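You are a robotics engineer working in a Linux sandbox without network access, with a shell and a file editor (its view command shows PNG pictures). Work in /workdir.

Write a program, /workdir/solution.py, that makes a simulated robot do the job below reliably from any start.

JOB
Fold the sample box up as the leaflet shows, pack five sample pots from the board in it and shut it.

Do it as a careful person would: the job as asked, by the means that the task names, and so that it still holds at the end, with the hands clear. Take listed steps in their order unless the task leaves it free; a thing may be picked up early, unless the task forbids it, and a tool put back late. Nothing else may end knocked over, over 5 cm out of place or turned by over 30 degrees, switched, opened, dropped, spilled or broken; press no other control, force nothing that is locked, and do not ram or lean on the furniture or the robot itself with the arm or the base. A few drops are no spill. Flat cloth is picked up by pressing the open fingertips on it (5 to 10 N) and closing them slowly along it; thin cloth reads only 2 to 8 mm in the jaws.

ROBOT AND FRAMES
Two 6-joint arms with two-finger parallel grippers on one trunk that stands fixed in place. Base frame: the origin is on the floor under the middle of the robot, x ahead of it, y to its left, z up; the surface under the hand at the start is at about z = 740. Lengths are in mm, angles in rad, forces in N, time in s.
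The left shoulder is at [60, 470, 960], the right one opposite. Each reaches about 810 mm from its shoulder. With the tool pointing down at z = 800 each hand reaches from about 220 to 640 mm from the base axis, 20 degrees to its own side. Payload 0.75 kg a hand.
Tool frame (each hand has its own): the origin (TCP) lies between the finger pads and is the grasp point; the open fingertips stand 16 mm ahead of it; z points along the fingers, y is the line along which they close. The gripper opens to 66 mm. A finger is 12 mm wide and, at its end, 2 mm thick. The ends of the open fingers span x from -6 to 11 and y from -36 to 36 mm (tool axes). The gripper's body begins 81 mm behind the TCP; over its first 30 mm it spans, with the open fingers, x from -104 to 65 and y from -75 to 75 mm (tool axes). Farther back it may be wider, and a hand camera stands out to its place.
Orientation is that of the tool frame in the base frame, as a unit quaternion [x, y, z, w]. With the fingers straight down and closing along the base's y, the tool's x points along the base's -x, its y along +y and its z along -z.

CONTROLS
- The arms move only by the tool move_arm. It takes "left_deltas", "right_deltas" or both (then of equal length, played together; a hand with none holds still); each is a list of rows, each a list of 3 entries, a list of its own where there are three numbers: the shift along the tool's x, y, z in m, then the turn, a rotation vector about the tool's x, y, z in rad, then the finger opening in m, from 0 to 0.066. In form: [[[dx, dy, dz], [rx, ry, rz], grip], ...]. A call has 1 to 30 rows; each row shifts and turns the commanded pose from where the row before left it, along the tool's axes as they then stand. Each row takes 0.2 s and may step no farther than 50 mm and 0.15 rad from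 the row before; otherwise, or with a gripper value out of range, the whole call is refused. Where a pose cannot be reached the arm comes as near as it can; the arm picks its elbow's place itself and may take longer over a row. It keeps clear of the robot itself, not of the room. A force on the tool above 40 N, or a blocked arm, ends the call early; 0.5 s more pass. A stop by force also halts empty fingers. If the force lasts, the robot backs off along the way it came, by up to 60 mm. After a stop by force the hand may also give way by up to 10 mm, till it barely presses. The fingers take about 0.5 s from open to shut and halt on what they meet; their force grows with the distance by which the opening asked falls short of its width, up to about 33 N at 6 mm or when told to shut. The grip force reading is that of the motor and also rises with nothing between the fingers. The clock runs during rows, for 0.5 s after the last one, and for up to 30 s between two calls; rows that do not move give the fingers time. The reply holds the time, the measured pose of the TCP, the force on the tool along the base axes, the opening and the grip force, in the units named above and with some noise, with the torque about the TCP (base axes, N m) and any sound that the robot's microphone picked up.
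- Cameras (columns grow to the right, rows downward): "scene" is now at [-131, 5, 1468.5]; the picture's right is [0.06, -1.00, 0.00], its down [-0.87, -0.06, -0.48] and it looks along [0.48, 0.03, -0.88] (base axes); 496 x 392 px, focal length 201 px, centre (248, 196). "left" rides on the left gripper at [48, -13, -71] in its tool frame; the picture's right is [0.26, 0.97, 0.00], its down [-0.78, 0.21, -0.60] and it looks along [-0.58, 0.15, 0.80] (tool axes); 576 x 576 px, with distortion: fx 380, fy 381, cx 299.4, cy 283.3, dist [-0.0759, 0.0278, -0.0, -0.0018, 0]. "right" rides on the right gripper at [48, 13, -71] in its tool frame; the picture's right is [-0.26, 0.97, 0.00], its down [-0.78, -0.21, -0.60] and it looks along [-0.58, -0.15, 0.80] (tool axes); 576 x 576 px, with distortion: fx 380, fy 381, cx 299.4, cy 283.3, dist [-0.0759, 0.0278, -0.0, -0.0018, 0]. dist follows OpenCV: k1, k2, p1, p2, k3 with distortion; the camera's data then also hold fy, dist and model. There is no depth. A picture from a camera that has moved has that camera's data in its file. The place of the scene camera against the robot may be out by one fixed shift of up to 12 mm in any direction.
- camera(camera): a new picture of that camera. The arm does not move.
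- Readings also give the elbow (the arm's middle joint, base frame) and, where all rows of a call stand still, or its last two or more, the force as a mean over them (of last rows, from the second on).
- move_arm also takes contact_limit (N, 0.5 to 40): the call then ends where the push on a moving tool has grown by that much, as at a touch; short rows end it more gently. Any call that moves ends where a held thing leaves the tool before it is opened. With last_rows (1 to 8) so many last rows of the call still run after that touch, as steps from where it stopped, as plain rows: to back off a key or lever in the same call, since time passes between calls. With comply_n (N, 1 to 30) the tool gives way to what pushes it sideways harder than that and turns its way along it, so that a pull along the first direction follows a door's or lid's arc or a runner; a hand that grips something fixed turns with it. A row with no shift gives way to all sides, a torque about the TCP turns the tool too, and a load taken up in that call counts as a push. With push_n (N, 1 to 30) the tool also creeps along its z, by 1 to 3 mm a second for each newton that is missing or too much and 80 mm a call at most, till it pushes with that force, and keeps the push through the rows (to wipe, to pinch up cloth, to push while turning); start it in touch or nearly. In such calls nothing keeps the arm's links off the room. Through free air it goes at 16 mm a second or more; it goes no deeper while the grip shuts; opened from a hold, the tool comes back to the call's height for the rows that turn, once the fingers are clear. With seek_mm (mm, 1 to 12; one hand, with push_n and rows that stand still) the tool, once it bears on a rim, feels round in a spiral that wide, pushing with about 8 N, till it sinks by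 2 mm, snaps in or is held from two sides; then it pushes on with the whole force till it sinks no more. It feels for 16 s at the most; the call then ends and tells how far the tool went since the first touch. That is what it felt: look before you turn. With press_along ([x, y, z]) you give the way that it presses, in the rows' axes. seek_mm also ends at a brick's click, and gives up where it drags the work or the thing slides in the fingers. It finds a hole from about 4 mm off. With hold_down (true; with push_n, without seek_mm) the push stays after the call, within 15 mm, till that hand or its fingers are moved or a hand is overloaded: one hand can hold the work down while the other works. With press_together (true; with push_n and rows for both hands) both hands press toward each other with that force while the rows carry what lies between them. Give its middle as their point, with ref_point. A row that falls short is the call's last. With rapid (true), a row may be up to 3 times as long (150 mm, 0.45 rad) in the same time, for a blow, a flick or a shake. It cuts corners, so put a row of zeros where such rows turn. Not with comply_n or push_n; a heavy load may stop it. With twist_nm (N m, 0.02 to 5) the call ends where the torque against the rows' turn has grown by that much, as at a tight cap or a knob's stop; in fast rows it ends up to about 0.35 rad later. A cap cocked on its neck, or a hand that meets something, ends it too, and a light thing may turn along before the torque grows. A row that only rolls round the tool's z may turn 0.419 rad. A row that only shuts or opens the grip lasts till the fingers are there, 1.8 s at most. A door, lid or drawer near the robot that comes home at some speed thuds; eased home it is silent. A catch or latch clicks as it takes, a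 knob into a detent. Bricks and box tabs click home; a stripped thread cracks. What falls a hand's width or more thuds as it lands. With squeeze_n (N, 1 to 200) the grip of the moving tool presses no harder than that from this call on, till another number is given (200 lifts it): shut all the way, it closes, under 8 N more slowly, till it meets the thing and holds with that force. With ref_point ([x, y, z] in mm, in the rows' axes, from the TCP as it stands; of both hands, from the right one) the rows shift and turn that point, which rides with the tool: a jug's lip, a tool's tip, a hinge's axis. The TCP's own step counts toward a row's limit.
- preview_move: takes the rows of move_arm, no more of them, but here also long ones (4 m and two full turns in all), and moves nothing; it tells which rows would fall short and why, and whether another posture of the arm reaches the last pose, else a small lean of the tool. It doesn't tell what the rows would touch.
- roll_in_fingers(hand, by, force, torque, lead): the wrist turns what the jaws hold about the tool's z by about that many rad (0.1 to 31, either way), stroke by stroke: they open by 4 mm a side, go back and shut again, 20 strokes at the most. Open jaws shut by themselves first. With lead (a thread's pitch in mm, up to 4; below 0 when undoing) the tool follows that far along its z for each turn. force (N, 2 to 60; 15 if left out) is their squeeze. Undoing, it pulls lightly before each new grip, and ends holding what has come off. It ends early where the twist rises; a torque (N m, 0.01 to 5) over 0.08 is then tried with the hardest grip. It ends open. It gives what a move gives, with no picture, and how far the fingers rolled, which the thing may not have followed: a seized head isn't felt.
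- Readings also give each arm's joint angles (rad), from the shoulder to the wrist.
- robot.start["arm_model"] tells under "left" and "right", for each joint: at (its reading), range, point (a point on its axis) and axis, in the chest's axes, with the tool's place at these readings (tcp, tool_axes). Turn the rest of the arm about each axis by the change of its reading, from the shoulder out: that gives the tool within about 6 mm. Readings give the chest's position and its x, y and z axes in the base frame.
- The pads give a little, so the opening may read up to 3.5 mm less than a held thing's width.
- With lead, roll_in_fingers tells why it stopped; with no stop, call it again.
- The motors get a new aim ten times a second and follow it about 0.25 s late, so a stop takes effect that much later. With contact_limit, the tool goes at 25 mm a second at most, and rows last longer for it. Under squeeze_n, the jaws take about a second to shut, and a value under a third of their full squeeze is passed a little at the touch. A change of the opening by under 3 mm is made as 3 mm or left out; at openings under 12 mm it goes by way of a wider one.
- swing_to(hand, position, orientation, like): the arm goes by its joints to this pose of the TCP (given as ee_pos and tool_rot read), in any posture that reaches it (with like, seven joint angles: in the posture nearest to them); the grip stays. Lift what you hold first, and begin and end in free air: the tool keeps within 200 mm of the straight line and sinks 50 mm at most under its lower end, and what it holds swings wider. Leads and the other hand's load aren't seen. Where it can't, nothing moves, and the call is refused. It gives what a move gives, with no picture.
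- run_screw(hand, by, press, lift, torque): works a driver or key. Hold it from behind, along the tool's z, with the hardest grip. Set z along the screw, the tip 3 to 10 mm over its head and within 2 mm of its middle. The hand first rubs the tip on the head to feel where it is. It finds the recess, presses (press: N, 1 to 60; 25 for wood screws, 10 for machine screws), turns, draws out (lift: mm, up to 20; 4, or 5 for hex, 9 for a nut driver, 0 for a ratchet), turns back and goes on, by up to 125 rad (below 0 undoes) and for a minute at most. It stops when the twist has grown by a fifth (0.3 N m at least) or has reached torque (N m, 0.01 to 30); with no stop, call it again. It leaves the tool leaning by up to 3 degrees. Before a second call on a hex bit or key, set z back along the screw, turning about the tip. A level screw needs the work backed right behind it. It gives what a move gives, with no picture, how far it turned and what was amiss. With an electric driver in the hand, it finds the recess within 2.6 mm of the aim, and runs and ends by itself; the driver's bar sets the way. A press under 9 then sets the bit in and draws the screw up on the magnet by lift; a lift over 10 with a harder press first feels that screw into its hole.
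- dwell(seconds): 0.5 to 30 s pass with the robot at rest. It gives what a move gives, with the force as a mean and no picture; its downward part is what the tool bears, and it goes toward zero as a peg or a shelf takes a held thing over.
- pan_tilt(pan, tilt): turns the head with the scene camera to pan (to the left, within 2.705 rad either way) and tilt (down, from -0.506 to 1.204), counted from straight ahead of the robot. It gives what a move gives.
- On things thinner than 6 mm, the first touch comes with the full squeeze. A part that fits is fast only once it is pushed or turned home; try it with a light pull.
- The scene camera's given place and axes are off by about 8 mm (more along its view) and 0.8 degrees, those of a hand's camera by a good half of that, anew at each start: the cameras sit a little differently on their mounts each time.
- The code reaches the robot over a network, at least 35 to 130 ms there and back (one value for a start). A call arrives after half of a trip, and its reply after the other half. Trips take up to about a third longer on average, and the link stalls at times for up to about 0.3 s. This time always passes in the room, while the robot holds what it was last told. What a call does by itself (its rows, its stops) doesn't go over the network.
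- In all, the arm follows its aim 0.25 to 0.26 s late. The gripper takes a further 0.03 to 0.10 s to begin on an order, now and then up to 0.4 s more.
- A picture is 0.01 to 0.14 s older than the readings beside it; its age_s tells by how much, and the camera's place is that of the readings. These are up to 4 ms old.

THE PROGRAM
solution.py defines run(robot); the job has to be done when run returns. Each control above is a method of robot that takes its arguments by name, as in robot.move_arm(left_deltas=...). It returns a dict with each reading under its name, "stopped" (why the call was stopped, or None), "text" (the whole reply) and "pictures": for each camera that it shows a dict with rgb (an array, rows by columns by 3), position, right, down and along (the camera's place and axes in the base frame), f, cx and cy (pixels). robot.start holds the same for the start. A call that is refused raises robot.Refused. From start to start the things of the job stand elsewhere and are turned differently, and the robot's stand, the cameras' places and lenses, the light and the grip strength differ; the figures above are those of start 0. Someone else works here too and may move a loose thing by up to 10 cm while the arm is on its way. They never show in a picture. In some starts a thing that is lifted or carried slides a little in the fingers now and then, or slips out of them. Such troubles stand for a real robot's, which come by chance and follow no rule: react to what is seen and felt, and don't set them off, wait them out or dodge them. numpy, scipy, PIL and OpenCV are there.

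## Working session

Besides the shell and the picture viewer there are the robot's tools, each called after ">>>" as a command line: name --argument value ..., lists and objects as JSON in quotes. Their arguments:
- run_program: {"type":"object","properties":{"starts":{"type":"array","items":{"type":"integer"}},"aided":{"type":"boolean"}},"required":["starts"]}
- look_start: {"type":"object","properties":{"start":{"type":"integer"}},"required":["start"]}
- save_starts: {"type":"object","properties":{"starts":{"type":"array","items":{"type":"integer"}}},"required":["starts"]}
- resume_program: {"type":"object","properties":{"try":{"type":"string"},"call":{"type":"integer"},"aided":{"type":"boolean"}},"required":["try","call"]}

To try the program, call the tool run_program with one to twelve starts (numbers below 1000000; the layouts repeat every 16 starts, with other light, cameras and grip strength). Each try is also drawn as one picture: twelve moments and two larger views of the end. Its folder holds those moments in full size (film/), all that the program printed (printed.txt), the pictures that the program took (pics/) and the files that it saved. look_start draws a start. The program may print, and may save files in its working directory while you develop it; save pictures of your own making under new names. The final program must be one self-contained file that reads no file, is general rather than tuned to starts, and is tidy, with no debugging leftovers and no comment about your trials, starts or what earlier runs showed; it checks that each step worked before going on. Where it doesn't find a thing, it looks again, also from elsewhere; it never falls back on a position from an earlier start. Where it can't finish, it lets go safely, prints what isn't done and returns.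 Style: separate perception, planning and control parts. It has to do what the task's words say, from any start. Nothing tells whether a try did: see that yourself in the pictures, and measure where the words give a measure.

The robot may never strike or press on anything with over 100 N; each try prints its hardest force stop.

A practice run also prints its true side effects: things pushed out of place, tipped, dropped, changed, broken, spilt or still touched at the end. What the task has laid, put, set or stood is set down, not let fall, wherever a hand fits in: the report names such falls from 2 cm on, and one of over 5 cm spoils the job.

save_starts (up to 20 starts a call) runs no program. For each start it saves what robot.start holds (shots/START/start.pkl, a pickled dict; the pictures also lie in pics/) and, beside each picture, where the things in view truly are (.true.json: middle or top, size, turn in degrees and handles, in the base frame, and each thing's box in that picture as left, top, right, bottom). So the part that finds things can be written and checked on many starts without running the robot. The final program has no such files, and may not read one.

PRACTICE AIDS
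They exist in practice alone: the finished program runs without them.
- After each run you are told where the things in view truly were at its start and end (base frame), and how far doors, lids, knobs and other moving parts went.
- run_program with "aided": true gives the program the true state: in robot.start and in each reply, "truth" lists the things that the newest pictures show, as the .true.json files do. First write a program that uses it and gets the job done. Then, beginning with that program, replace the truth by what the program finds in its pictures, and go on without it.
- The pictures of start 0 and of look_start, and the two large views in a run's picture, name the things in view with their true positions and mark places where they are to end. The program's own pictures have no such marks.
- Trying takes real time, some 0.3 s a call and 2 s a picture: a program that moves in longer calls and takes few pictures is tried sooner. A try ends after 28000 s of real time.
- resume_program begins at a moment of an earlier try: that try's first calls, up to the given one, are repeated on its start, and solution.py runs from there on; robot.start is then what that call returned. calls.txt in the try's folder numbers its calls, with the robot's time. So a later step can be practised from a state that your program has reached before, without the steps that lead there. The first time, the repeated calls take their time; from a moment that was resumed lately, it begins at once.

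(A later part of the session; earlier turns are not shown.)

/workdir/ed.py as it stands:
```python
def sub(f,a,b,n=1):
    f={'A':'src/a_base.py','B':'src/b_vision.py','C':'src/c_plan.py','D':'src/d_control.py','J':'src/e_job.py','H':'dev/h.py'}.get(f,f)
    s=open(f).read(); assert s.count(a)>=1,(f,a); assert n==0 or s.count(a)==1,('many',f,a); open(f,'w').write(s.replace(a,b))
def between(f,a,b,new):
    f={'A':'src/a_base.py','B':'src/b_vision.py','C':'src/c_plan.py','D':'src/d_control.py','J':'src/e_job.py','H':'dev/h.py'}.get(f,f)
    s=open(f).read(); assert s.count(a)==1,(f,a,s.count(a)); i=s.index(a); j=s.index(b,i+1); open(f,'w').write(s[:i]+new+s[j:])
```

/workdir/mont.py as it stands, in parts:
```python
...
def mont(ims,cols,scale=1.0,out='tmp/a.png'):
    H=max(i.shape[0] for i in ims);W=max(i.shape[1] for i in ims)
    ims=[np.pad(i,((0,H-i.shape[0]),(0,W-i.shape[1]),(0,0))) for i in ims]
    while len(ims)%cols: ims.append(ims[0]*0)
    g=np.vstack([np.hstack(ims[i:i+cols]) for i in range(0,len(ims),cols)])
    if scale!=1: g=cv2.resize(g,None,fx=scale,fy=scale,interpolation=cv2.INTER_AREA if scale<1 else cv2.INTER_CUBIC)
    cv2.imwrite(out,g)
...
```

```bash
cd /workdir && sed -n '/before right front ear call/,/before right back ear call/p;/before front wall call/,/before right lid wing call/p' runs/099_start8/out.txt | cut -c1-150; echo ======; sed -n '/before front wall call/,$p' runs/099_start9/out.txt | grep -v "fit " | cut -c1-150
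```

```text
== before right front ear call 200 t 503 422,327,-141 
   fit 204 l 0 0.66 [-0.3  0.6  0.2] RFE:+11 RBE:+11 LFE:+9 LBE:+9
      207 move_arm l [287.4 348.7 761. ] F[-1.  2. 24.] g65.6 2
      208 move_arm l [309.6 367.6 759. ] F[-13.   3.  36.] g2.2 13
      209 dwell  0
   STOP 209 dwell stopped (left hand): the force on the tool passed its limit at 40 N (the readings are from
   the ear has no 2.2 | 420,325,-141 RS:89 RFE:54
      208 move_arm l [309.6 367.6 759. ] F[-13.   3.  36.] g2.2 13
      209 dwell  0
      210 move_arm l [310.3 367.5 759.1] F[ 0. -1.  2.] g8.1 22
   STOP 210 move_arm stopped in row 4 (left hand): the force on the tool passed its limit at 40 N (the readings
   TROUBLE the left hand was stopped: stopped in row 4 (left hand): the force on the tool passed its limit at 40 N (the readings are from after the st
   fit 215 l 54 0.89 [-2.3  0.3 -0.1] RFE:-28 RBE:+11 LFE:+9 LBE:+9
   fit 219 l 54 0.84 [-2.1 -0.9 -0.2] RFE:-28 RBE:+11 LFE:+9 LBE:+9
   fit 222 l 54 0.86 [-2.4 -0.3 -0.1] RFE:-28 RBE:+11 LFE:+9 LBE:+9
   found 30.0 | 432,324,-142 RS:85 RFE:28
  plan right back ear left 20 0.0
== before right back ear call 222 t 549 432,324,-142 
== before front wall call 341 t 871 314,225,168 LS:87
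   fit 347 l 0 0.83 [-0.2  1.9 -0.1] 
   seat 0.1 | 314,226,168 
   rock -0.1 -8.0 | 314,226,168 WT:15 IW:26
   stood | 314,226,168 RS:83 RFE:84 FW:74 WT:10 IW:17 LS:85 LFE:87
   the inner wall 2.4 | 314,226,168 RFE:81 FW:34 WT:2 IW:8 LFE:83
   the inner wall 3.1 | 315,226,168 FW:37 WT:77 IW:15
      366 move_arm l [344.3 330.2 801.7] F[-4.  0.  2.] g65.1 20
      367 move_arm l [333.1 295.5 807.2] F[-4.  6. 14.] g21.8 30
      368 move_arm l [331.7 293.1 803.7] F[ 1. -1.  0.] g29.9 16
   STOP 368 move_arm stopped in row 6 (left hand): the force on the tool passed its limit at 40 N (the readings
   TROUBLE the left hand was stopped: stopped in row 6 (left hand): the force on the tool passed its limit at 40 N (the readings are from after the st
   fit 377 l 54 0.86 [-1.9  1.3 -0.3] FW:-50 WT:+7 IW:-17
   fit 381 l 54 0.90 [-1.   2.1  0. ] FW:-50 WT:+7 IW:-17
   fit 384 l 54 0.86 [-0.1  3.4 -0.1] FW:-50 WT:+7 IW:-17
   found 54.0 6.0 | 313,221,168 RS:87 RFE:85 FW:50 WT:44 IW:17 LFE:85
   station [ 327.9  224.4 -212.1] | 313,221,168 
   fit 387 l 0 0.71 [ 0.5 -0.2 -0.1] FW:+6 IW:-11
   the wall is no 2.2 | 311,221,168 
   fit 394 l 54 0.76 [0.3 3.5 0. ] WT:+7 IW:-11
  plan front wall left 0 2.25
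== before front wall' call 394 t 1007 329,221,148 
   fit 399 l 0 0.65 [4.3 5.2 0.2] WT:+12 IW:-11
   rolled | 329,221,148 RS:90 RFE:91 FW:90 WT:98 IW:47 LFE:91
   the inner wall 8.4 | 329,221,148 WT:71 IW:109 LS:90 LFE:90
   SOUND 407 ['heard: click, click'] ['heard']
   sheared 9.0 | 329,221,148 WT:79 IW:101
   sheared 9.2 | 329,221,148 
   sheared 9.2 | 329,222,148 
   fit 419 l 54 0.74 [-0.2  2.5  0. ] WT:+9 IW:-8
== front wall call 419 t 1072 329,221,148 IW:98
   station [ 508.8  208.5 -317. ] | 329,221,148 
   fit 423 l 0 0.64 [ 0.5 -0.4 -0. ] WT:+10 IW:-12
   the wall is no 2.0 | 329,221,148 
   fit 431 l 54 0.77 [-2.6 -2.1 -0.5] WT:+8 IW:-9
  plan right lid wing left 20 0.0
== before right lid wing call 431 t 1102 507,207,44 
======
== before front wall call 346 t 846 355,153,114 LS:87
   seat -0.4 | 355,153,114 
   STOP 360 move_arm stopped in row 23 (left hand): the held thing left the tool; the commanded pose is now the
   rock -1.7 -14.2 | 355,154,114 RFE:97 IW:2
   rock -9.1 -11.7 | 355,154,114 
   TROUBLE the edge keeps slipping off the finger | 355,154,114 RFE:84
   found 0.0 3.0 | 355,154,114 
   station [ 338.5  170.8 -240.4] | 355,154,114 
   the wall is no 1.9 | 356,153,114 LS:81
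  plan front wall left 4 2.25
== before front wall' call 394 t 960 345,176,119 LS:87
   seat -0.2 | 345,176,119 
   rock -0.7 -10.1 | 345,177,119 WT:12 IW:30
   rock -9.1 -9.4 | 345,177,119 IW:40
   TROUBLE the edge keeps slipping off the finger | 345,177,119 WT:0 IW:17
   found 0.0 24.0 | 344,177,119 
   station [ 342.5  179.2 -240.6] | 344,177,119 
  plan front wall left 1 4.0
== before front wall'' call 427 t 1044 344,177,119 
   seat 0.0 | 345,177,119 
   stood | 345,178,119 RS:84 FW:70 WT:7 IW:25
   the inner wall 2.6 | 345,178,119 FW:36 WT:-2 IW:10
   the inner wall 3.8 | 345,178,119 WT:67 IW:28
   rolled | 345,178,119 RS:86 RFE:92 FW:90 WT:98 IW:47 LS:90 LFE:92
   the inner wall 8.3 | 344,178,119 RS:90 RFE:90 WT:71 IW:109 LFE:90
   SOUND 450 ['heard: click, click'] ['heard']
   sheared 9.3 | 344,178,119 WT:80 IW:101
   sheared 9.3 | 344,178,119 
   sheared 9.3 | 344,179,119 WT:82 IW:99
== front wall call 461 t 1146 344,178,119 
   station [ 520.   285.8 -305.3] | 344,178,119 
   the wall is no 1.9 | 342,183,120 
  plan right lid wing left 20 0.0
== before right lid wing call 471 t 1171 523,283,54 
   seat -0.1 | 523,283,54 
   rock -2.2 -6.2 | 524,283,54 RLW:37
   rock -1.8 -1.2 | 522,282,55 RLW:57
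   the flap is no 3.8 | 521,282,54 RLW:50
   the flap has l 1.9 | 528,285,54 RLW:130
   peak | 529,286,54 RLW:172
== right lid wing call 500 t 1252 525,290,55 RLW:102
  plan left lid wing left 17 2.75
== before left lid wing call 500 t 1252 525,290,55 
   seat 0.5 | 525,290,55 
   rock 0.7 -11.3 | 526,291,54 LLW:11
      510 dwell  0
      511 move_arm l [304.8 290.6 761.2] F[-6. -2. 21.] g64.6 11
      512 move_arm l [309.  297.5 758.2] F[-2.  0.  8.] g44.5 9
   STOP 512 move_arm stopped in row 6 (left hand): the force on the tool passed its limit at 44 N (the readings
   TROUBLE the left hand was stopped: stopped in row 6 (left hand): the force on the tool passed its limit at 44 N (the readings are from after the st
Traceback (most recent call last):
  File "solution.py", line 2196, in prise
    or self.pump(plan.hand, pinch.turned(lower), rock.turned(lower), ease, 18)):
       ~~~~~~~~~^^^^^^^^^^^^^^^^^^^^^^^^^^^^^^^^^^^^^^^^^^^^^^^^^^^^^^^^^^^^^^
  File "solution.py", line 2180, in pump
    self.rig.move(hand, pinch, squeeze_n=squeeze)
    ~~~~~~~~~~~~~^^^^^^^^^^^^^^^^^^^^^^^^^^^^^^^^
  File "solution.py", line 1937, in move
    raise Trouble(f'the {hand} hand was stopped: {self.reading["stopped"]}')
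<run_path>.Trouble: the left hand was stopped: stopped in row 6 (left hand): the force on the tool passed its limit at 44 N (the readings are from aft
```

```bash
cd /workdir && ls ed.py tmp/ed.py 2>&1; python -c "exec(open('tmp/e.py').read())" && ./mk.sh dev/full.py && grep -n "9.5" src/e_job.py; python mont.py 2>&1 | head -3; cat mont.py; ls runs/099_start12/pics | tail -8; sed -n 597,620p runs/099_start12/log.txt
```

```text
ls: cannot access 'tmp/ed.py': No such file or directory
ed.py
216:            self.rig.move(hand, pinch, squeeze_n=9.5)
Traceback (most recent call last):
  File "/workdir/mont.py", line 11, in <module>
    run=glob.glob(f'runs/{int(sys.argv[1]):03d}_*')[0]
import cv2,numpy as np,glob,sys
def mont(ims,cols,scale=1.0,out='tmp/a.png'):
    H=max(i.shape[0] for i in ims);W=max(i.shape[1] for i in ims)
    ims=[np.pad(i,((0,H-i.shape[0]),(0,W-i.shape[1]),(0,0))) for i in ims]
    while len(ims)%cols: ims.append(ims[0]*0)
    g=np.vstack([np.hstack(ims[i:i+cols]) for i in range(0,len(ims),cols)])
    if scale!=1: g=cv2.resize(g,None,fx=scale,fy=scale,interpolation=cv2.INTER_AREA if scale<1 else cv2.INTER_CUBIC)
    cv2.imwrite(out,g)
if __name__=='__main__':
    # mont.py run pattern slice cols scale
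    run=glob.glob(f'runs/{int(sys.argv[1]):03d}_*')[0]
    fs=sorted(glob.glob(f'{run}/pics/*{sys.argv[2]}.png'))
    fs=eval('fs['+sys.argv[3]+']') if ':' in sys.argv[3] else [fs[int(i)] for i in sys.argv[3].split(',')]
    ims=[]
    for f in fs:
        im=cv2.imread(f)
        if 'scene' in f:
            im=cv2.resize(im[60:300,110:390],(576,494),interpolation=cv2.INTER_CUBIC)
        else: im=im[::-1,::-1].copy()
        im=(255*(im/255.)**0.75).astype(np.uint8)
        cv2.putText(im,f.split('/')[-1][:-4],(5,25),0,0.8,(0,255,255),2); ims.append(im)
    mont(ims,int(sys.argv[4]),float(sys.argv[5]))
655_scene.json
655_scene.png
658_right.json
658_right.png
661_left.json
661_left.png
677_left.json
677_left.png
597 camera  0
598 move_arm r [292.8  38.9 849.8] F[-2. -4.  2.] g34.5 25
599 dwell  0
600 camera  0
601 move_arm l [474.3 360.1 953.4] F[-5.  0. -1.] g19.0 20
602 dwell  0
603 camera  0
604 move_arm r [303.5  53.1 775.5] F[-3. -4.  1.] g34.5 7
605 move_arm l [374.7 189.2 848.2] F[0. 0. 3.] g66.0 30
606 move_arm l [383.9 200.  824.7] F[-7. 10. 21.] g59.0 7
607 move_arm r [317.9  86.3 854.5] F[3. 4. 0.] g34.2 23
608 move_arm r [335.5 100.3 845.8] F[-10. -22.  12.] g32.8 9
609 move_arm r [331.1  95.6 825.7] F[ 3. -2.  4.] g33.8 4
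610 move_arm r [315.7  77.3 818.7] F[ 4.  5. -1.] g34.5 6
611 move_arm r [314.5  74.9 799.5] F[-0. -5.  4.] g34.0 6
612 dwell  0
613 move_arm r [313.2  77.2 879. ] F[-0.  1. -3.] g34.5 8
614 move_arm l [384.3 208.3 883.5] F[ 0.  0. -3.] g60.8 7
615 dwell  0
616 move_arm r [ 255.8 -465.1 1036. ] F[ 3. -1.  2.] g34.5 26
617 move_arm l [ 285.7  181.2 1022.3] F[-0.  1. -3.] g65.8 12
618 dwell  0
619 camera  0
620 move_arm l [ 217.9  594.8 1039.1] F[2. 1. 1.] g65.8 26
```

```bash
cd /workdir && cat src/b_vision.py
```

```text
# ======================================================================================================================
# Perception: models of the things are laid over the pictures and moved until their edges match
# ======================================================================================================================

# How the logarithms of red, green and blue rise from the surroundings into a thing; UNKNOWN takes any change.
CARD_TONE, BOARD_TONE, WHITE_TONE, UNKNOWN = np.array([[-1.2, 3.4, -1.2], [-3, 6.3, -3], [0, 0, 0.8], [0, 0, 0]])
ANY_TONES = np.array([[0, 1, 0], [-1, 2, -1], [1.5, 0, -1.5]], np.float32)
CLEAR_EDGE = 0.2
JOINT_DOUBT = np.radians([0.5, 1.2, 1.5, 2.0, 3.0, 2.0])
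MOUNT_DOUBT = {'scene': (8, 8, 8, 0.8, 0.8, 0.8), 'left': (4, 4, 4, 0.3, 0.3, 0.3), 'right': (4, 4, 4, 0.3, 0.3, 0.3)}
POSE_DOUBT = (0.8, 0.8, 0.8, 0.2, 0.2, 0.2)
SEARCHED = (440, 0), (250, 560)


@dataclass
class Calibration:
    """Where a camera is said to sit on its hand, and how the arm and the camera differ from what is said."""
    seat: Frame = None
    joints: np.ndarray = field(default_factory=lambda: np.zeros(6))
    shift: np.ndarray = field(default_factory=lambda: np.zeros(3))
    mount: np.ndarray = field(default_factory=lambda: np.zeros(6))


def read_pose(reading, hand):
    return np.array(reading[hand + '_ee_pos'], float), Rotation.from_quat(reading[hand + '_tool_rot']).as_matrix()


def read_joints(reading, hand):
    return solve_arm(hand, *read_pose(reading, hand))


def read_gap(reading, hand):
    return float(np.clip(reading[hand + '_finger_gap'], 0, FULL_GAP))


def read_camera(picture):
    axes = Rotation.from_matrix(np.column_stack([picture['right'], picture['down'], picture['along']]))
    return Frame(np.array(picture['position'], float), axes.as_matrix())


def first_calibrations(start):
    seats = {hand: Frame(*read_pose(start, hand)).inverse() @ read_camera(start['pictures'][hand]) for hand in HANDS}
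    return {camera: Calibration(seats.get(camera)) for camera in ('scene',) + HANDS}


class View:
    """One picture and the place of the camera that took it."""

    def __init__(self, camera, picture, reading, calibrations):
        self.camera, self.calibrations = camera, calibrations
        self.tones = np.log(cv2.GaussianBlur(picture['rgb'].astype(np.float32), (0, 0), 0.8) + 10)
        self.focal = np.array([picture['f'], picture.get('fy', picture['f'])])
        self.centre = np.array([picture['cx'], picture['cy']])
        self.distortion = np.array(picture.get('dist', np.zeros(5)), float)
        self.joints = {hand: read_joints(reading, hand) for hand in HANDS}
        self.gaps = {hand: read_gap(reading, hand) for hand in HANDS}
        self.mounted = calibrations[camera].seat or read_camera(picture)
        if camera in HANDS:
            tool = read_camera(picture) @ self.mounted.inverse()
            self.joints[camera] = solve_arm(camera, tool.origin, tool.rot)
        self.nudge = np.zeros(6)
        self.blind = self.find_blind()

    def carrier(self):
        """The true frame of the hand that carries the camera."""
        if self.camera not in HANDS:
            return Frame.flat(0, 0, 0)
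        calibration = self.calibrations[self.camera]
        arm = Arm(self.camera, self.joints[self.camera] + calibration.joints)
        return Frame(arm.tcp + calibration.shift, arm.rot) @ Frame.of_step(self.nudge)

    def frame(self):
        return self.carrier() @ self.mounted @ Frame.of_step(self.calibrations[self.camera].mount)

    def project(self, points):
        """Pixels of points given in the camera's frame."""
        flat = points[..., :2] / np.maximum(points[..., 2:], 1)
        x, y = flat[..., 0], flat[..., 1]
        k1, k2, p1, p2, _ = self.distortion
        r2 = np.minimum(x * x + y * y, 2.5)
        skew = np.stack([2 * p1 * x * y + p2 * (r2 + 2 * x * x), p1 * (r2 + 2 * y * y) + 2 * p2 * x * y], -1)
        return (flat * (1 + k1 * r2 + k2 * r2 * r2)[..., None] + skew) * self.focal + self.centre

    def rays(self, pixels):
        matrix = np.array([[self.focal[0], 0, self.centre[0]], [0, self.focal[1], self.centre[1]], Z])
        flat = cv2.undistortPoints(np.asarray(pixels, float).reshape(-1, 1, 2), matrix, self.distortion)[:, 0]
        return unit(vectors(*flat.T, 1)) @ self.frame().rot.T

    def find_blind(self, cell=4):
        """The pixels in which the robot itself, or the rim of the picture, is in the way."""
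        rows, columns = self.tones.shape[:2]
        grid = np.stack(np.meshgrid(np.arange(cell / 2, columns, cell), np.arange(cell / 2, rows, cell)), -1)
        eye, rays = self.frame().origin, self.rays(grid)
        blind = PLINTH.hides(eye, eye + 1500 * rays, 6)
        for hand in HANDS:
            if hand == self.camera:
                centres, radii = self.carrier().out(hand_balls(self.gaps[hand])) - eye, HAND_BALLS[:, 3] + 3
                centres, radii = centres[BALL_SIDES != 0], radii[BALL_SIDES != 0]
            else:
                arm = Arm(hand, self.joints[hand] + self.calibrations[hand].joints)
                centres, radii = arm.balls(self.gaps[hand]) - eye, BALL_RADII + 8
            ahead = np.maximum(rays @ centres.T, 0)
            blind |= ((centres ** 2).sum(-1) - ahead ** 2 < radii ** 2).any(-1)
        blind = cv2.resize(blind.reshape(grid.shape[:2]).astype(np.uint8), (columns, rows), interpolation=0)
        return np.pad(blind[3:-3, 3:-3], 3, constant_values=1) > 0

    def index(self, pixels):
        rows, columns = self.blind.shape
        return (np.clip(pixels[..., 1] + 0.5, 0, rows - 1).astype(int),
                np.clip(pixels[..., 0] + 0.5, 0, columns - 1).astype(int))

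    def match(self, inner, outer, tone):
        """For each row of pairs of points in the camera's frame, how well the pairs lie across edges."""
        inner, outer = self.index(self.project(inner)), self.index(self.project(outer))
        strength = edge_strength(self.tones[inner] - self.tones[outer], tone) / CLEAR_EDGE
        return (np.clip(strength - 0.4, -0.4, 1) * ~(self.blind[inner] | self.blind[outer])).mean(-1)


def edge_strength(change, tone):
    strength = (change * tone).sum(-1)
    return strength if tone.any(-1).all() else np.where(tone.any(-1), strength, np.linalg.norm(change @ ANY_TONES.T, axis=-1))


@dataclass
class Edges:
    """Points on the edges of a thing, each with the way along and out of the edge, its tone and the part it is on."""
    points: np.ndarray
    along: np.ndarray
    outward: np.ndarray
    tone: np.ndarray
    part: np.ndarray

    @staticmethod
    def of_outline(corners, step, tone, part=0, closed=True):
        """For corners that run counterclockwise round a flat face."""
        corners = np.asarray(corners, float)
        ends = np.roll(corners, -1, axis=0)
        normal = unit(np.cross(corners - corners[0], ends - corners[0]).sum(0))
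        points, along = [], []
        for a, b in zip(corners, ends if closed else ends[:-1]):
            count = int(np.linalg.norm(b - a) / step + 0.3)
            points += [a + (b - a) * (i + 0.5) / count for i in range(count)]
            along += [unit(b - a)] * count
        return Edges(np.array(points), np.array(along), np.cross(along, normal), np.tile(tone, (len(points), 1)),
                     np.full(len(points), part))

    def __len__(self):
        return len(self.points)

    def __add__(self, other):
        return Edges(*(np.concatenate(pair) for pair in zip(vars(self).values(), vars(other).values())))

    def __getitem__(self, chosen):
        return Edges(*(part[chosen] for part in vars(self).values()))

    def placed(self, frames):
        origins, rots = np.array([f.origin for f in frames])[self.part], np.array([f.rot for f in frames])[self.part]
        return Edges(rotate(rots, self.points) + origins, rotate(rots, self.along), rotate(rots, self.outward),
                     self.tone, np.zeros_like(self.part))


class Shape:
    """A rigid thing on the table, with the numbers that place it: x, y and yaw."""

    def __init__(self, values, outline=None):
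        self.values, self.outline = np.array(values, float), outline

    def frames(self, view):
        return [on_table(self.values[:3])]

    def edges(self, view):
        return self.outline


def trace_blank():
    """The edges of all panels, and for each point on a crease the number of the panel that turns about it."""
    def rectangle(xs, ys):
        return vectors(np.take(sorted(xs), (0, 1, 1, 0)), np.take(sorted(ys), (0, 0, 1, 1)), CARD)

    names, traced, creases = list(PANELS), [], []
    for number, (name, panel) in enumerate(PANELS.items()):
        corners = vectors(*panel.outline.T, CARD)
        if cv2.contourArea(panel.outline.astype(np.float32), oriented=True) < 0:
            corners = corners[::-1]
        edges = Edges.of_outline(corners, 5, CARD_TONE, number)
        crease = np.zeros(len(edges), int)
        for other, neighbour in enumerate(PANELS.values()):
            beyond = (edges.points + 1.2 * edges.outward)[:, :2]
            meets = [cv2.pointPolygonTest(neighbour.outline.astype(np.float32), tuple(p), False) > 0 for p in beyond]
            if other != number:
                crease[meets] = max(number, other)
        if name == 'inner wall':
            on_tab = (np.abs(np.abs(edges.points[:, 0]) - np.mean(TAB_SPAN)) < np.ptp(TAB_SPAN) / 2)
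            edges.points[on_tab & (edges.outward[:, 1] < -0.9), 1] -= TAB_LENGTH
        traced.append(edges)
        creases.append(crease)
    for side in (-1, 1):
        slot = Edges.of_outline(rectangle(np.multiply(side, SLOT_SPAN), SLOT_ROW), 4, -CARD_TONE, names.index('base'))
        traced.append(slot)
        creases.append(np.zeros(len(slot), int))
    return sum(traced[1:], traced[0]), np.concatenate(creases)


BLANK_EDGES, BLANK_CREASES = trace_blank()


class BoxShape(Shape):
    """The box, with the angle of every panel after its place. Panels in doubt, and what hangs on them, are left out."""

    def __init__(self, box, in_doubt=()):
        super().__init__(np.r_[box.place, list(box.angles.values())])
        self.shown = np.array([not set(lineage(name)) & set(in_doubt) for name in PANELS])

    @property
    def box(self):
        return Box(*self.values[:3], dict(zip(list(PANELS)[1:], self.values[3:])))

    def frames(self, view):
        return list(self.box.panel_frames().values())

    def edges(self, view):
        frames, eye = self.frames(view), view.frame().origin
        angles = np.r_[90.0, self.values[3:]]
        marked = (np.abs(angles[BLANK_CREASES]) > 30) & self.shown[BLANK_CREASES] & self.shown[BLANK_EDGES.part]
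        edges, creased = BLANK_EDGES[marked], BLANK_CREASES[marked] > 0
        raised = np.array([frame.rot[2, 2] < 0.97 or frame.out(PANELS[name].frame.origin)[2] > TABLE_Z + 8
                           for name, frame in zip(PANELS, frames)])[edges.part]
        edges.tone[raised | creased] = UNKNOWN
        edges.points[raised, 2] = CARD / 2
        placed = edges.placed(frames)
        near = placed.points + 5 * unit(eye - placed.points)
        hidden = [solid.hides(eye, near) & (edges.part != part)
                  for part, solid in enumerate(self.box.solids().values()) if self.shown[part]]
        return edges[~np.any(hidden, axis=0)]


class PotShape(Shape):
    """A pot, placed by x, y, an idle yaw and the height of its foot over the table."""

    def frames(self, view):
        return [Frame.flat(*self.values[:2], 0, TABLE_Z + self.values[3])]

    def edges(self, view):
        circle = np.linspace(0, 360, 36, endpoint=False)
        outward = vectors(cosd(circle), sind(circle), 0)
        rim = Edges(POT_RADIUS * outward + POT_HEIGHT * Z, np.cross(Z, outward), outward,
                    np.tile(WHITE_TONE, (len(circle), 1)), np.zeros(len(circle), int))
        rim.points[outward @ self.frames(view)[0].into(view.frame().origin) > POT_RADIUS, 2] -= POT_LID
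        return rim


class Fingers(Shape):
    """The two open fingers of the hand that carries the camera."""

    def frames(self, view):
        return [view.carrier()]

    def edges(self, view):
        lines = []
        for side in (-1, 1):
            inner, outer = vectors([-1.14, 9.12], side * (view.gaps[view.camera] / 2 - 0.18), TIP_AHEAD)
            corners = [inner + vectors(-10.2, 2.4 * side, -30), inner, outer, outer + vectors(5, 10.7 * side, -25)]
            lines.append(Edges.of_outline(corners, 1.6, UNKNOWN, closed=False))
        return lines[0] + lines[1]


class Sighting:
    """One thing in one view: where its edges should show, and where edges do show nearby."""

    def __init__(self, view, shape, screens=()):
        self.view, self.shape, self.screens = view, shape, screens

    def visible(self):
        edges = self.shape.edges(self.view)
        points, frame = edges.placed(self.shape.frames(self.view)).points, self.view.frame()
        local = frame.into(points)
        seen = local[:, 2] > 20
        if not isinstance(self.shape, Fingers):
            seen &= ~self.view.blind[self.view.index(self.view.project(local))]
        for solid in self.screens:
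            seen &= ~solid.hides(frame.origin, points)
        return edges[seen]

    def pixels(self, offset=0.0):
        points = self.edges.placed(self.shape.frames(self.view)).points
        return self.view.project(self.view.frame().into(points + offset))

    def measure(self, reach):
        self.edges = self.visible()
        placed, pixels = self.edges.placed(self.shape.frames(self.view)), self.pixels()
        self.normals = unit(self.pixels(placed.along) - pixels)[:, ::-1] * (1, -1)
        self.normals *= np.sign(((self.pixels(placed.outward) - pixels) * self.normals).sum(-1) + 1e-9)[:, None]
        self.found, self.weights = pixels, np.zeros(len(pixels))
        if not len(pixels):
            return
        steps = np.arange(-reach - 1.5, reach + 1.6, 0.5)
        line = (pixels[:, None] + steps[:, None] * self.normals[:, None]).astype(np.float32)
        tones = cv2.remap(self.view.tones, line, None, cv2.INTER_LINEAR, borderMode=cv2.BORDER_REPLICATE)
        strength, steps = edge_strength(tones[:, :-4] - tones[:, 4:], self.edges.tone[:, None]), steps[2:-2]
        best = np.argmax((strength * np.exp(-0.5 * (steps / reach) ** 2))[:, 1:-1], axis=1) + 1
        before, peak, after = (strength[np.arange(len(best)), best + k] for k in (-1, 0, 1))
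        between = np.clip((before - after) / np.minimum(before + after - 2 * peak, -1e-6) / 2, -1, 1)
        self.found = pixels + (steps[best] + between / 2)[:, None] * self.normals
        self.weights = np.clip(2 * peak / CLEAR_EDGE - 0.3, 0, 1)

    def misses(self):
        return ((self.found - self.pixels()) * self.normals).sum(-1)

    def agreement(self):
        """For each visible point of an edge, how far the picture bears it out."""
        self.measure(4)
        return self.weights * (np.abs(self.misses()) < 2.2)


def adjust(sightings, unknowns, reaches):
    """Changes the unknowns, given as (values, expected values, doubts), until the models' edges lie on the pictures'."""
    free = [(values, i, mean, doubt) for values, means, doubts in unknowns
            for i, (mean, doubt) in enumerate(zip(np.broadcast_to(means, len(values)).tolist(), doubts)) if doubt > 0]
    for reach in reaches:
        for sighting in sightings:
            sighting.measure(reach)
        misses, weights = np.concatenate([s.misses() for s in sightings]), np.concatenate([s.weights for s in sightings])
        slopes = np.zeros((len(misses), len(free)))
        for column, (values, i, _, doubt) in enumerate(free):
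            values[i] += doubt / 100
            slopes[:, column] = 100 * (misses - np.concatenate([s.misses() for s in sightings]))
            values[i] -= doubt / 100
        astray, step = np.array([(mean - values[i]) / doubt for values, i, mean, doubt in free]), np.zeros(len(free))
        for _ in range(8):
            trust = slopes.T * weights / (1 + ((misses - slopes @ step) / (reach / 4)) ** 2) / 4
            step = np.linalg.solve(trust @ slopes + np.eye(len(free)), trust @ misses + astray)
        for (values, i, _, doubt), change in zip(free, step):
            values[i] += change * doubt


def grid(*axes):
    return np.stack(np.meshgrid(*axes, indexing='ij'), -1).reshape(-1, len(axes))


def around(middle, reach, step):
    return middle + step * np.arange(-round(reach / step), round(reach / step) + 1)


def rate_places(view, shape, places, slack, count=110):
    """How well the picture shows the thing at each of many places (x, y, yaw), give or take the slack."""
    edges = shape.edges(view).placed(shape.frames(view))
    edges = edges[np.unique(np.linspace(0, len(edges) - 1, count).astype(int))]
    home, camera = on_table(shape.values[:3]), view.frame()
    pairs = [home.into(edges.points + way * slack * edges.outward) for way in (-1, 1)]
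    ratings = []
    for some in np.array_split(places, len(places) // 2000 + 1):
        rots, origins = np.swapaxes(turn(2, some[:, 2]), 1, 2), vectors(some[:, :1], some[:, 1:2], TABLE_Z)
        ratings.append(view.match(*(camera.into(points @ rots + origins) for points in pairs), edges.tone))
    return np.concatenate(ratings)


def search(view, shape, places, step, yaw_step):
    """Puts the thing at the best of these places, which lie a step apart; tells how well it shows there."""
    ratings = rate_places(view, shape, places, step)
    best = places[np.argsort(ratings)[-40:]]
    finer = (best[:, None] + grid(*[around(0, s / 2, s / 4) for s in (step, step, yaw_step)])).reshape(-1, 3)
    ratings = rate_places(view, shape, finer, max(step / 2, 3.0), 300)
    shape.values[:3] = finer[np.argmax(ratings)]
    return ratings.max()


def align(view, shape, reach):
    """Turns a hand's view by up to so many degrees, till the thing shows where it is held to be."""
    edges = Sighting(view, shape).visible().placed(shape.frames(view))
    camera, hand = view.frame(), view.carrier()
    turns = grid(around(0, reach, 0.8), around(0, reach, 0.8), around(0, reach, 2.0))
    rots = Rotation.from_rotvec(turns, degrees=True).as_matrix()
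    slack = 0.014 * np.linalg.norm(edges.points - camera.origin, axis=1, keepdims=True)
    ratings = view.match(*(camera.into(edges.points + way * slack * edges.outward) @ rots for way in (-1, 1)), edges.tone)
    rot = view.mounted.rot @ rots[np.argmax(ratings)] @ view.mounted.rot.T
    pivot = hand.into(camera.origin)
    view.nudge[:] = np.r_[pivot - rot @ pivot, np.degrees(to_rotvec(rot))]
    view.blind = view.find_blind()


def match_view(view, shape, screens):
    """Finds how far a hand is from where it reads, from a thing of known place; tells how well the thing then shows."""
    align(view, shape, 7)
    sighting = Sighting(view, shape, screens)
    adjust([sighting], [(view.nudge, 0, (25, 25, 25, 4, 4, 4))], (12, 8, 5, 3))
    return sighting.agreement().mean()


def find_mount(view):
    """From the sight of its own fingers, finds where a hand's camera sits."""
    fingers, mount = Fingers([]), view.calibrations[view.camera].mount
    sighting = Sighting(view, fingers)
    mount[:] = 0
    sighting.measure(1)
    shifts = grid(around(0, 13, 1), around(0, 12, 1), around(0, 14, 2))
    pixels = view.project(view.mounted.into(sighting.edges.points) - shifts[:, None])
    tones = cv2.GaussianBlur(view.tones, (0, 0), 1.5)
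    change = tones[view.index(pixels - 3 * sighting.normals)] - tones[view.index(pixels + 3 * sighting.normals)]
    mount[:3] = shifts[np.argmax(np.minimum(edge_strength(change, UNKNOWN), 0.4).mean(-1))]
    adjust([sighting], [(mount, 0, MOUNT_DOUBT[view.camera])], (8, 5, 3))
    return sighting.agreement().mean()


def calibrate(views, shape):
    """Finds the errors of the arms and cameras, together with the place of the box, from several views of it."""
    calibrations, sightings = views[0].calibrations, [Sighting(view, shape) for view in views]
    unknowns = [(shape.values, shape.values, (30, 30, 10))]
    for camera in sorted({view.camera for view in views}):
        unknowns.append((calibrations[camera].mount, 0, MOUNT_DOUBT[camera]))
        if camera in HANDS:
            unknowns += [(calibrations[camera].joints, 0, JOINT_DOUBT), (calibrations[camera].shift, 0, (1.5, 1.5, 1.5))]
    for view in views:
        if view.camera in HANDS:
            sightings.append(Sighting(view, Fingers([])))
            unknowns.append((view.nudge, 0, POSE_DOUBT))
    adjust(sightings, unknowns, (5, 4, 3))
    return [s.agreement().mean() for s in sightings]


def find_blank(view):
    shape = BoxShape(Box(400, 0, 0))
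    search(view, shape, grid(np.arange(190, 680, 14.0), np.arange(-480, 560, 14.0), np.arange(-180, 180, 6.0)), 14, 6)
    sighting = Sighting(view, shape)
    adjust([sighting], [(shape.values, shape.values, (30, 30, 10))], (3, 2))
    return shape if sighting.agreement().sum() > 130 else None


def find_pots(view, middle, reach, foot, least=0.45):
    """The pots that stand at this height near a place, the clearest first."""
    eye = view.frame().origin
    step = max(2.0, np.linalg.norm(eye - vectors(*middle, TABLE_Z)) / 250)
    places = grid(around(middle[0], reach[0], step), around(middle[1], reach[1], step), [0.0])
    ratings = rate_places(view, PotShape([*middle, 0, foot]), places, 2 + step / 2)
    pots = []
    while ratings.max() > least and len(pots) < 2 * POT_COUNT:
        pot = PotShape([*places[np.argmax(ratings)], foot])
        adjust([Sighting(view, pot)], [(pot.values, pot.values, (5, 5))], (4, 3))
        ratings[np.linalg.norm(places[:, :2] - pot.values[:2], axis=1) < 1.7 * POT_RADIUS] = -1
        pots.append(vectors(*pot.values[:2], TABLE_Z + foot))
    return pots


def board_shape(place):
    corners = vectors(*(np.array([(-1, -1), (1, -1), (1, 1), (-1, 1)]) * BOARD_HALF[:2]).T, 2 * BOARD_HALF[2])
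    return Shape(place, Edges.of_outline(corners, 5, BOARD_TONE))


def find_board(view, pots):
    middle = np.median(pots, axis=0)
    shape = board_shape([*middle[:2], 0])
    places = grid(around(middle[0], 60, 6), around(middle[1], 60, 6), np.arange(0, 180, 3.0))
    inside = np.abs(rotate(turn(2, -places[:, 2:]), np.array(pots) - vectors(places[:, :1], places[:, 1:2], 0)))
    carried = (inside[..., :2] < np.array(BOARD_HALF[:2]) - POT_RADIUS / 2).all(-1).sum(-1)
    search(view, shape, places[carried == carried.max()], 6, 3)
    adjust([Sighting(view, shape, map(pot_solid, pots))], [(shape.values, shape.values, (4, 4, 2))], (2,))
    return shape.values


def refind_board(view, place):
    """The board stays where it was unless it shows clearly better somewhere near."""
    shape = board_shape(place)
    before = search(view, shape, np.array([place]), 6, 3)
    after = search(view, shape, grid(around(place[0], 114, 6), around(place[1], 114, 6), around(place[2], 30, 3)), 6, 3)
    return shape.values if after > before + 0.1 else place


def find_leaflet(view):
    """The place of the leaflet, which faces the robot, or None."""
    shape = Shape([600, 400, -90], Edges.of_outline(LEAFLET_SHEET, 8, WHITE_TONE))
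    places = grid(np.arange(300, 950, 16.0), np.arange(-800, 800, 16.0), np.arange(-150, -29, 5.0))
    if search(view, shape, places, 16, 5) < 0.4:
        return None
    adjust([Sighting(view, shape)], [(shape.values, shape.values, (10, 10, 4))], (3, 2))
    return shape.values


def find_world(view, box):
    """The things around the blank, or None if the pots on their board do not show."""
    pots = find_pots(view, *SEARCHED, 2 * BOARD_HALF[2], 0.5)[:POT_COUNT]
    return World(box, find_board(view, pots), find_leaflet(view), pots) if len(pots) > 2 else None


def fit_box(view, box, screens, reaches=(12, 8, 5, 3), in_doubt=()):
    """Fits a box that is nearly right to a view, and tells how well the view bears it out, from 0 to 1."""
    shape = BoxShape(box, in_doubt)
    sighting = Sighting(view, shape, screens)
    doubts = [6, 6, 2] + [4 * (angle > 10) for angle in box.angles.values()]
    adjust([sighting], [(shape.values, shape.values.copy(), doubts), (view.nudge, 0, POSE_DOUBT)], reaches)
    agreement = sighting.agreement()
    weights = 1 + sighting.edges.tone.any(-1)
    return shape.box, (weights * agreement).sum() / (weights.sum() + 20)


def find_box(view, box, screens, reach, sweep, in_doubt=()):
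    """Looks for the box, in the shape that it is held to have, within so many mm and degrees of its last place."""
    shape = BoxShape(box, in_doubt)
    step = np.linalg.norm(view.frame().origin - box.frame.origin) / 60
    yaw_step = step / 2.5
    search(view, shape, grid(around(box.x, reach, step), around(box.y, reach, step), around(box.yaw, sweep, yaw_step)), step, yaw_step)
    return fit_box(view, shape.box, screens, (6, 4, 3), in_doubt)


def find_angles(sights, screens, in_doubt):
    """The angles of the panels in doubt, from views that are each given with the box as it was found in them."""
    def support(name, angle, rest):
        total = 0.0
        for view, box in sights:
            sighting = Sighting(view, BoxShape(box.bent({**angles, name: angle}), rest), screens)
            agreement = sighting.agreement()
            total += (agreement[np.array([name in lineage(other) for other in PANELS])[sighting.edges.part]] - 0.6).sum()
        return total

    angles = {}
    for number, name in enumerate(in_doubt, 1):
        tried = np.arange(0, 115, min(3.0, 300 / PANELS[name].length))
        angles[name] = max(tried, key=lambda angle: support(name, angle, in_doubt[number:]))
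    return angles
```

```bash
cd /workdir && sed -n '/before lid call/,$p' runs/089_start1/out.txt | cut -c1-150; ls runs/099_start12/film; grep -l "swept" runs/*/out.txt; python - <<'EOF'
import cv2,numpy as np
from mont import mont
ims=[cv2.imread(f'runs/099_start12/pics/{n}.png') for n in ('658_right','661_left','677_left')]
mont(ims,3,0.8)
EOF
```

```text
== before lid call 583 t 1465 344,146,-26 
   fit 586 r 0 0.63 [-5.8  1.4  0.6] WT:+7 IW:-9 LLW:+17
   fit 589 l 0 0.74 [-3.5 -3.4  0.2] IW:-14 LF:+7 LLW:+10
   swept | 344,146,-26 RBE:90 BW:90 LID:53 LBE:90
   take [1.9 0.8 4. ] | 344,148,-26 BW:84 LID:69
   push [ -1.6 -12.    2.7] | 345,149,-26 BW:90 LF:108
   tuck [ 1.9  5.9 -1.5] | 344,148,-26 LID:79 LF:98
   slip [ 0.6  8.9 -1.6] | 340,142,-26 LID:81 LF:96
   press [0.6 0.6 3.4] | 340,142,-26 LID:90 LF:90
   fit 605 l 54 0.83 [-2.1  2.4 -0.2] WT:+11 IW:-8 RLW:-10
== lid call 605 t 1531 340,142,-26 
00_0s.png
01_68s.png
02_110s.png
03_179s.png
04_252s.png
05_399s.png
06_556s.png
07_813s.png
08_954s.png
09_1178s.png
10_1313s.png
11_1597s.png
runs/047_start7/out.txt
runs/047_start9/out.txt
runs/075_start7/out.txt
runs/076_start7/out.txt
runs/077_start7/out.txt
runs/078_start7/out.txt
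runs/079_start7/out.txt
runs/080_start7/out.txt
runs/081_start7/out.txt
runs/089_start1/out.txt
runs/099_start12/out.txt
```

View /workdir/tmp/a.png

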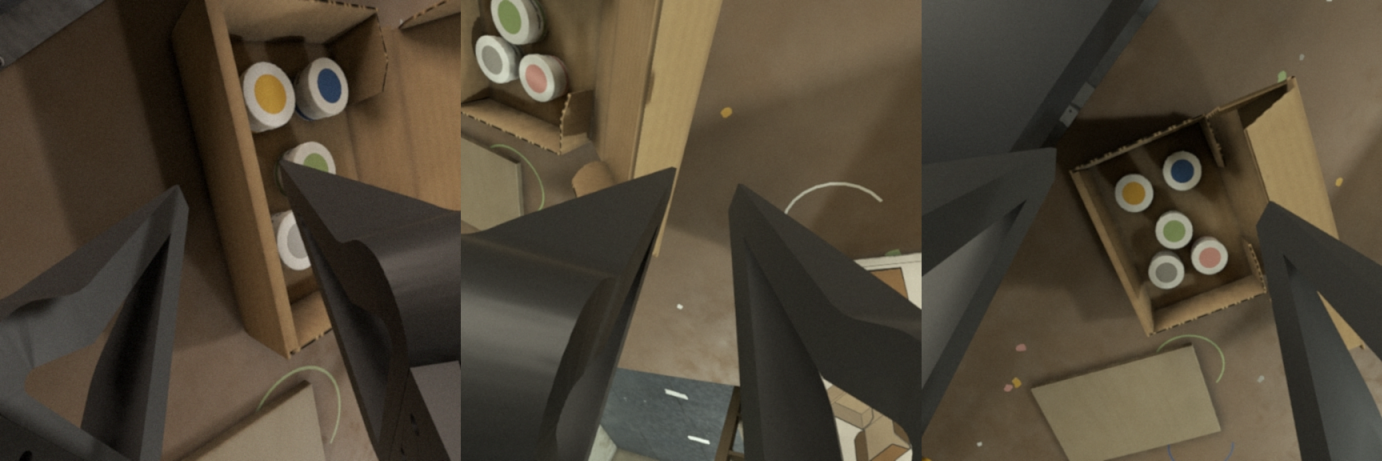

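```bash
cd /workdir; ls; wc -l src/*.py dev/*.py; cat mk.sh; cat dev/full.py
```

```text
cam.py
dev
ed.py
edgeres.py
errfit.py
errfit2.py
fing.py
fing2.py
flatfit.py
geo_truth.py
ident.py
ident2.py
ident3.py
ident4.py
kin0.py
lay.py
mk.sh
mm.py
mont.py
mosaic.py
o.sh
pics
rect.py
runs
servo.py
shape.py
shots
solution.py
src
start0
tmp
   484 src/a_base.py
   519 src/b_vision.py
   785 src/c_plan.py
   179 src/d_control.py
   539 src/e_job.py
    56 dev/ab.py
    30 dev/collect.py
    28 dev/e1.py
     9 dev/e10.py
    24 dev/e2.py
    20 dev/e3.py
    26 dev/e4.py
    22 dev/e5.py
    15 dev/e6.py
    19 dev/e7.py
    17 dev/e8.py
    19 dev/e9.py
     7 dev/full.py
   106 dev/h.py
   131 dev/lib0.py
   110 dev/lib1.py
    18 dev/x1.py
     8 dev/x10.py
    22 dev/x11.py
     8 dev/x12.py
    45 dev/x13.py
    36 dev/x2.py
     6 dev/x3.py
    29 dev/x4.py
    17 dev/x5.py
    14 dev/x6.py
    25 dev/x7.py
    36 dev/x8.py
    34 dev/x9.py
  3443 total
#!/bin/bash
cd /workdir; cat src/a_base.py src/b_vision.py src/c_plan.py src/d_control.py src/e_job.py dev/h.py "$@" > solution.py; python -c "exec(open('solution.py').read())"
MOST_TROUBLES=6
def run(robot):
    j=Dev(robot);t=time.time()
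    try: j.work();j.stand_clear()
    except Exception: fail()
    finally:
        builtins.print(len(j.done),'done',j.troubles,'troubles',j.left_undone()[:1],f'{time.time()-t:.0f}s');j.save()
```

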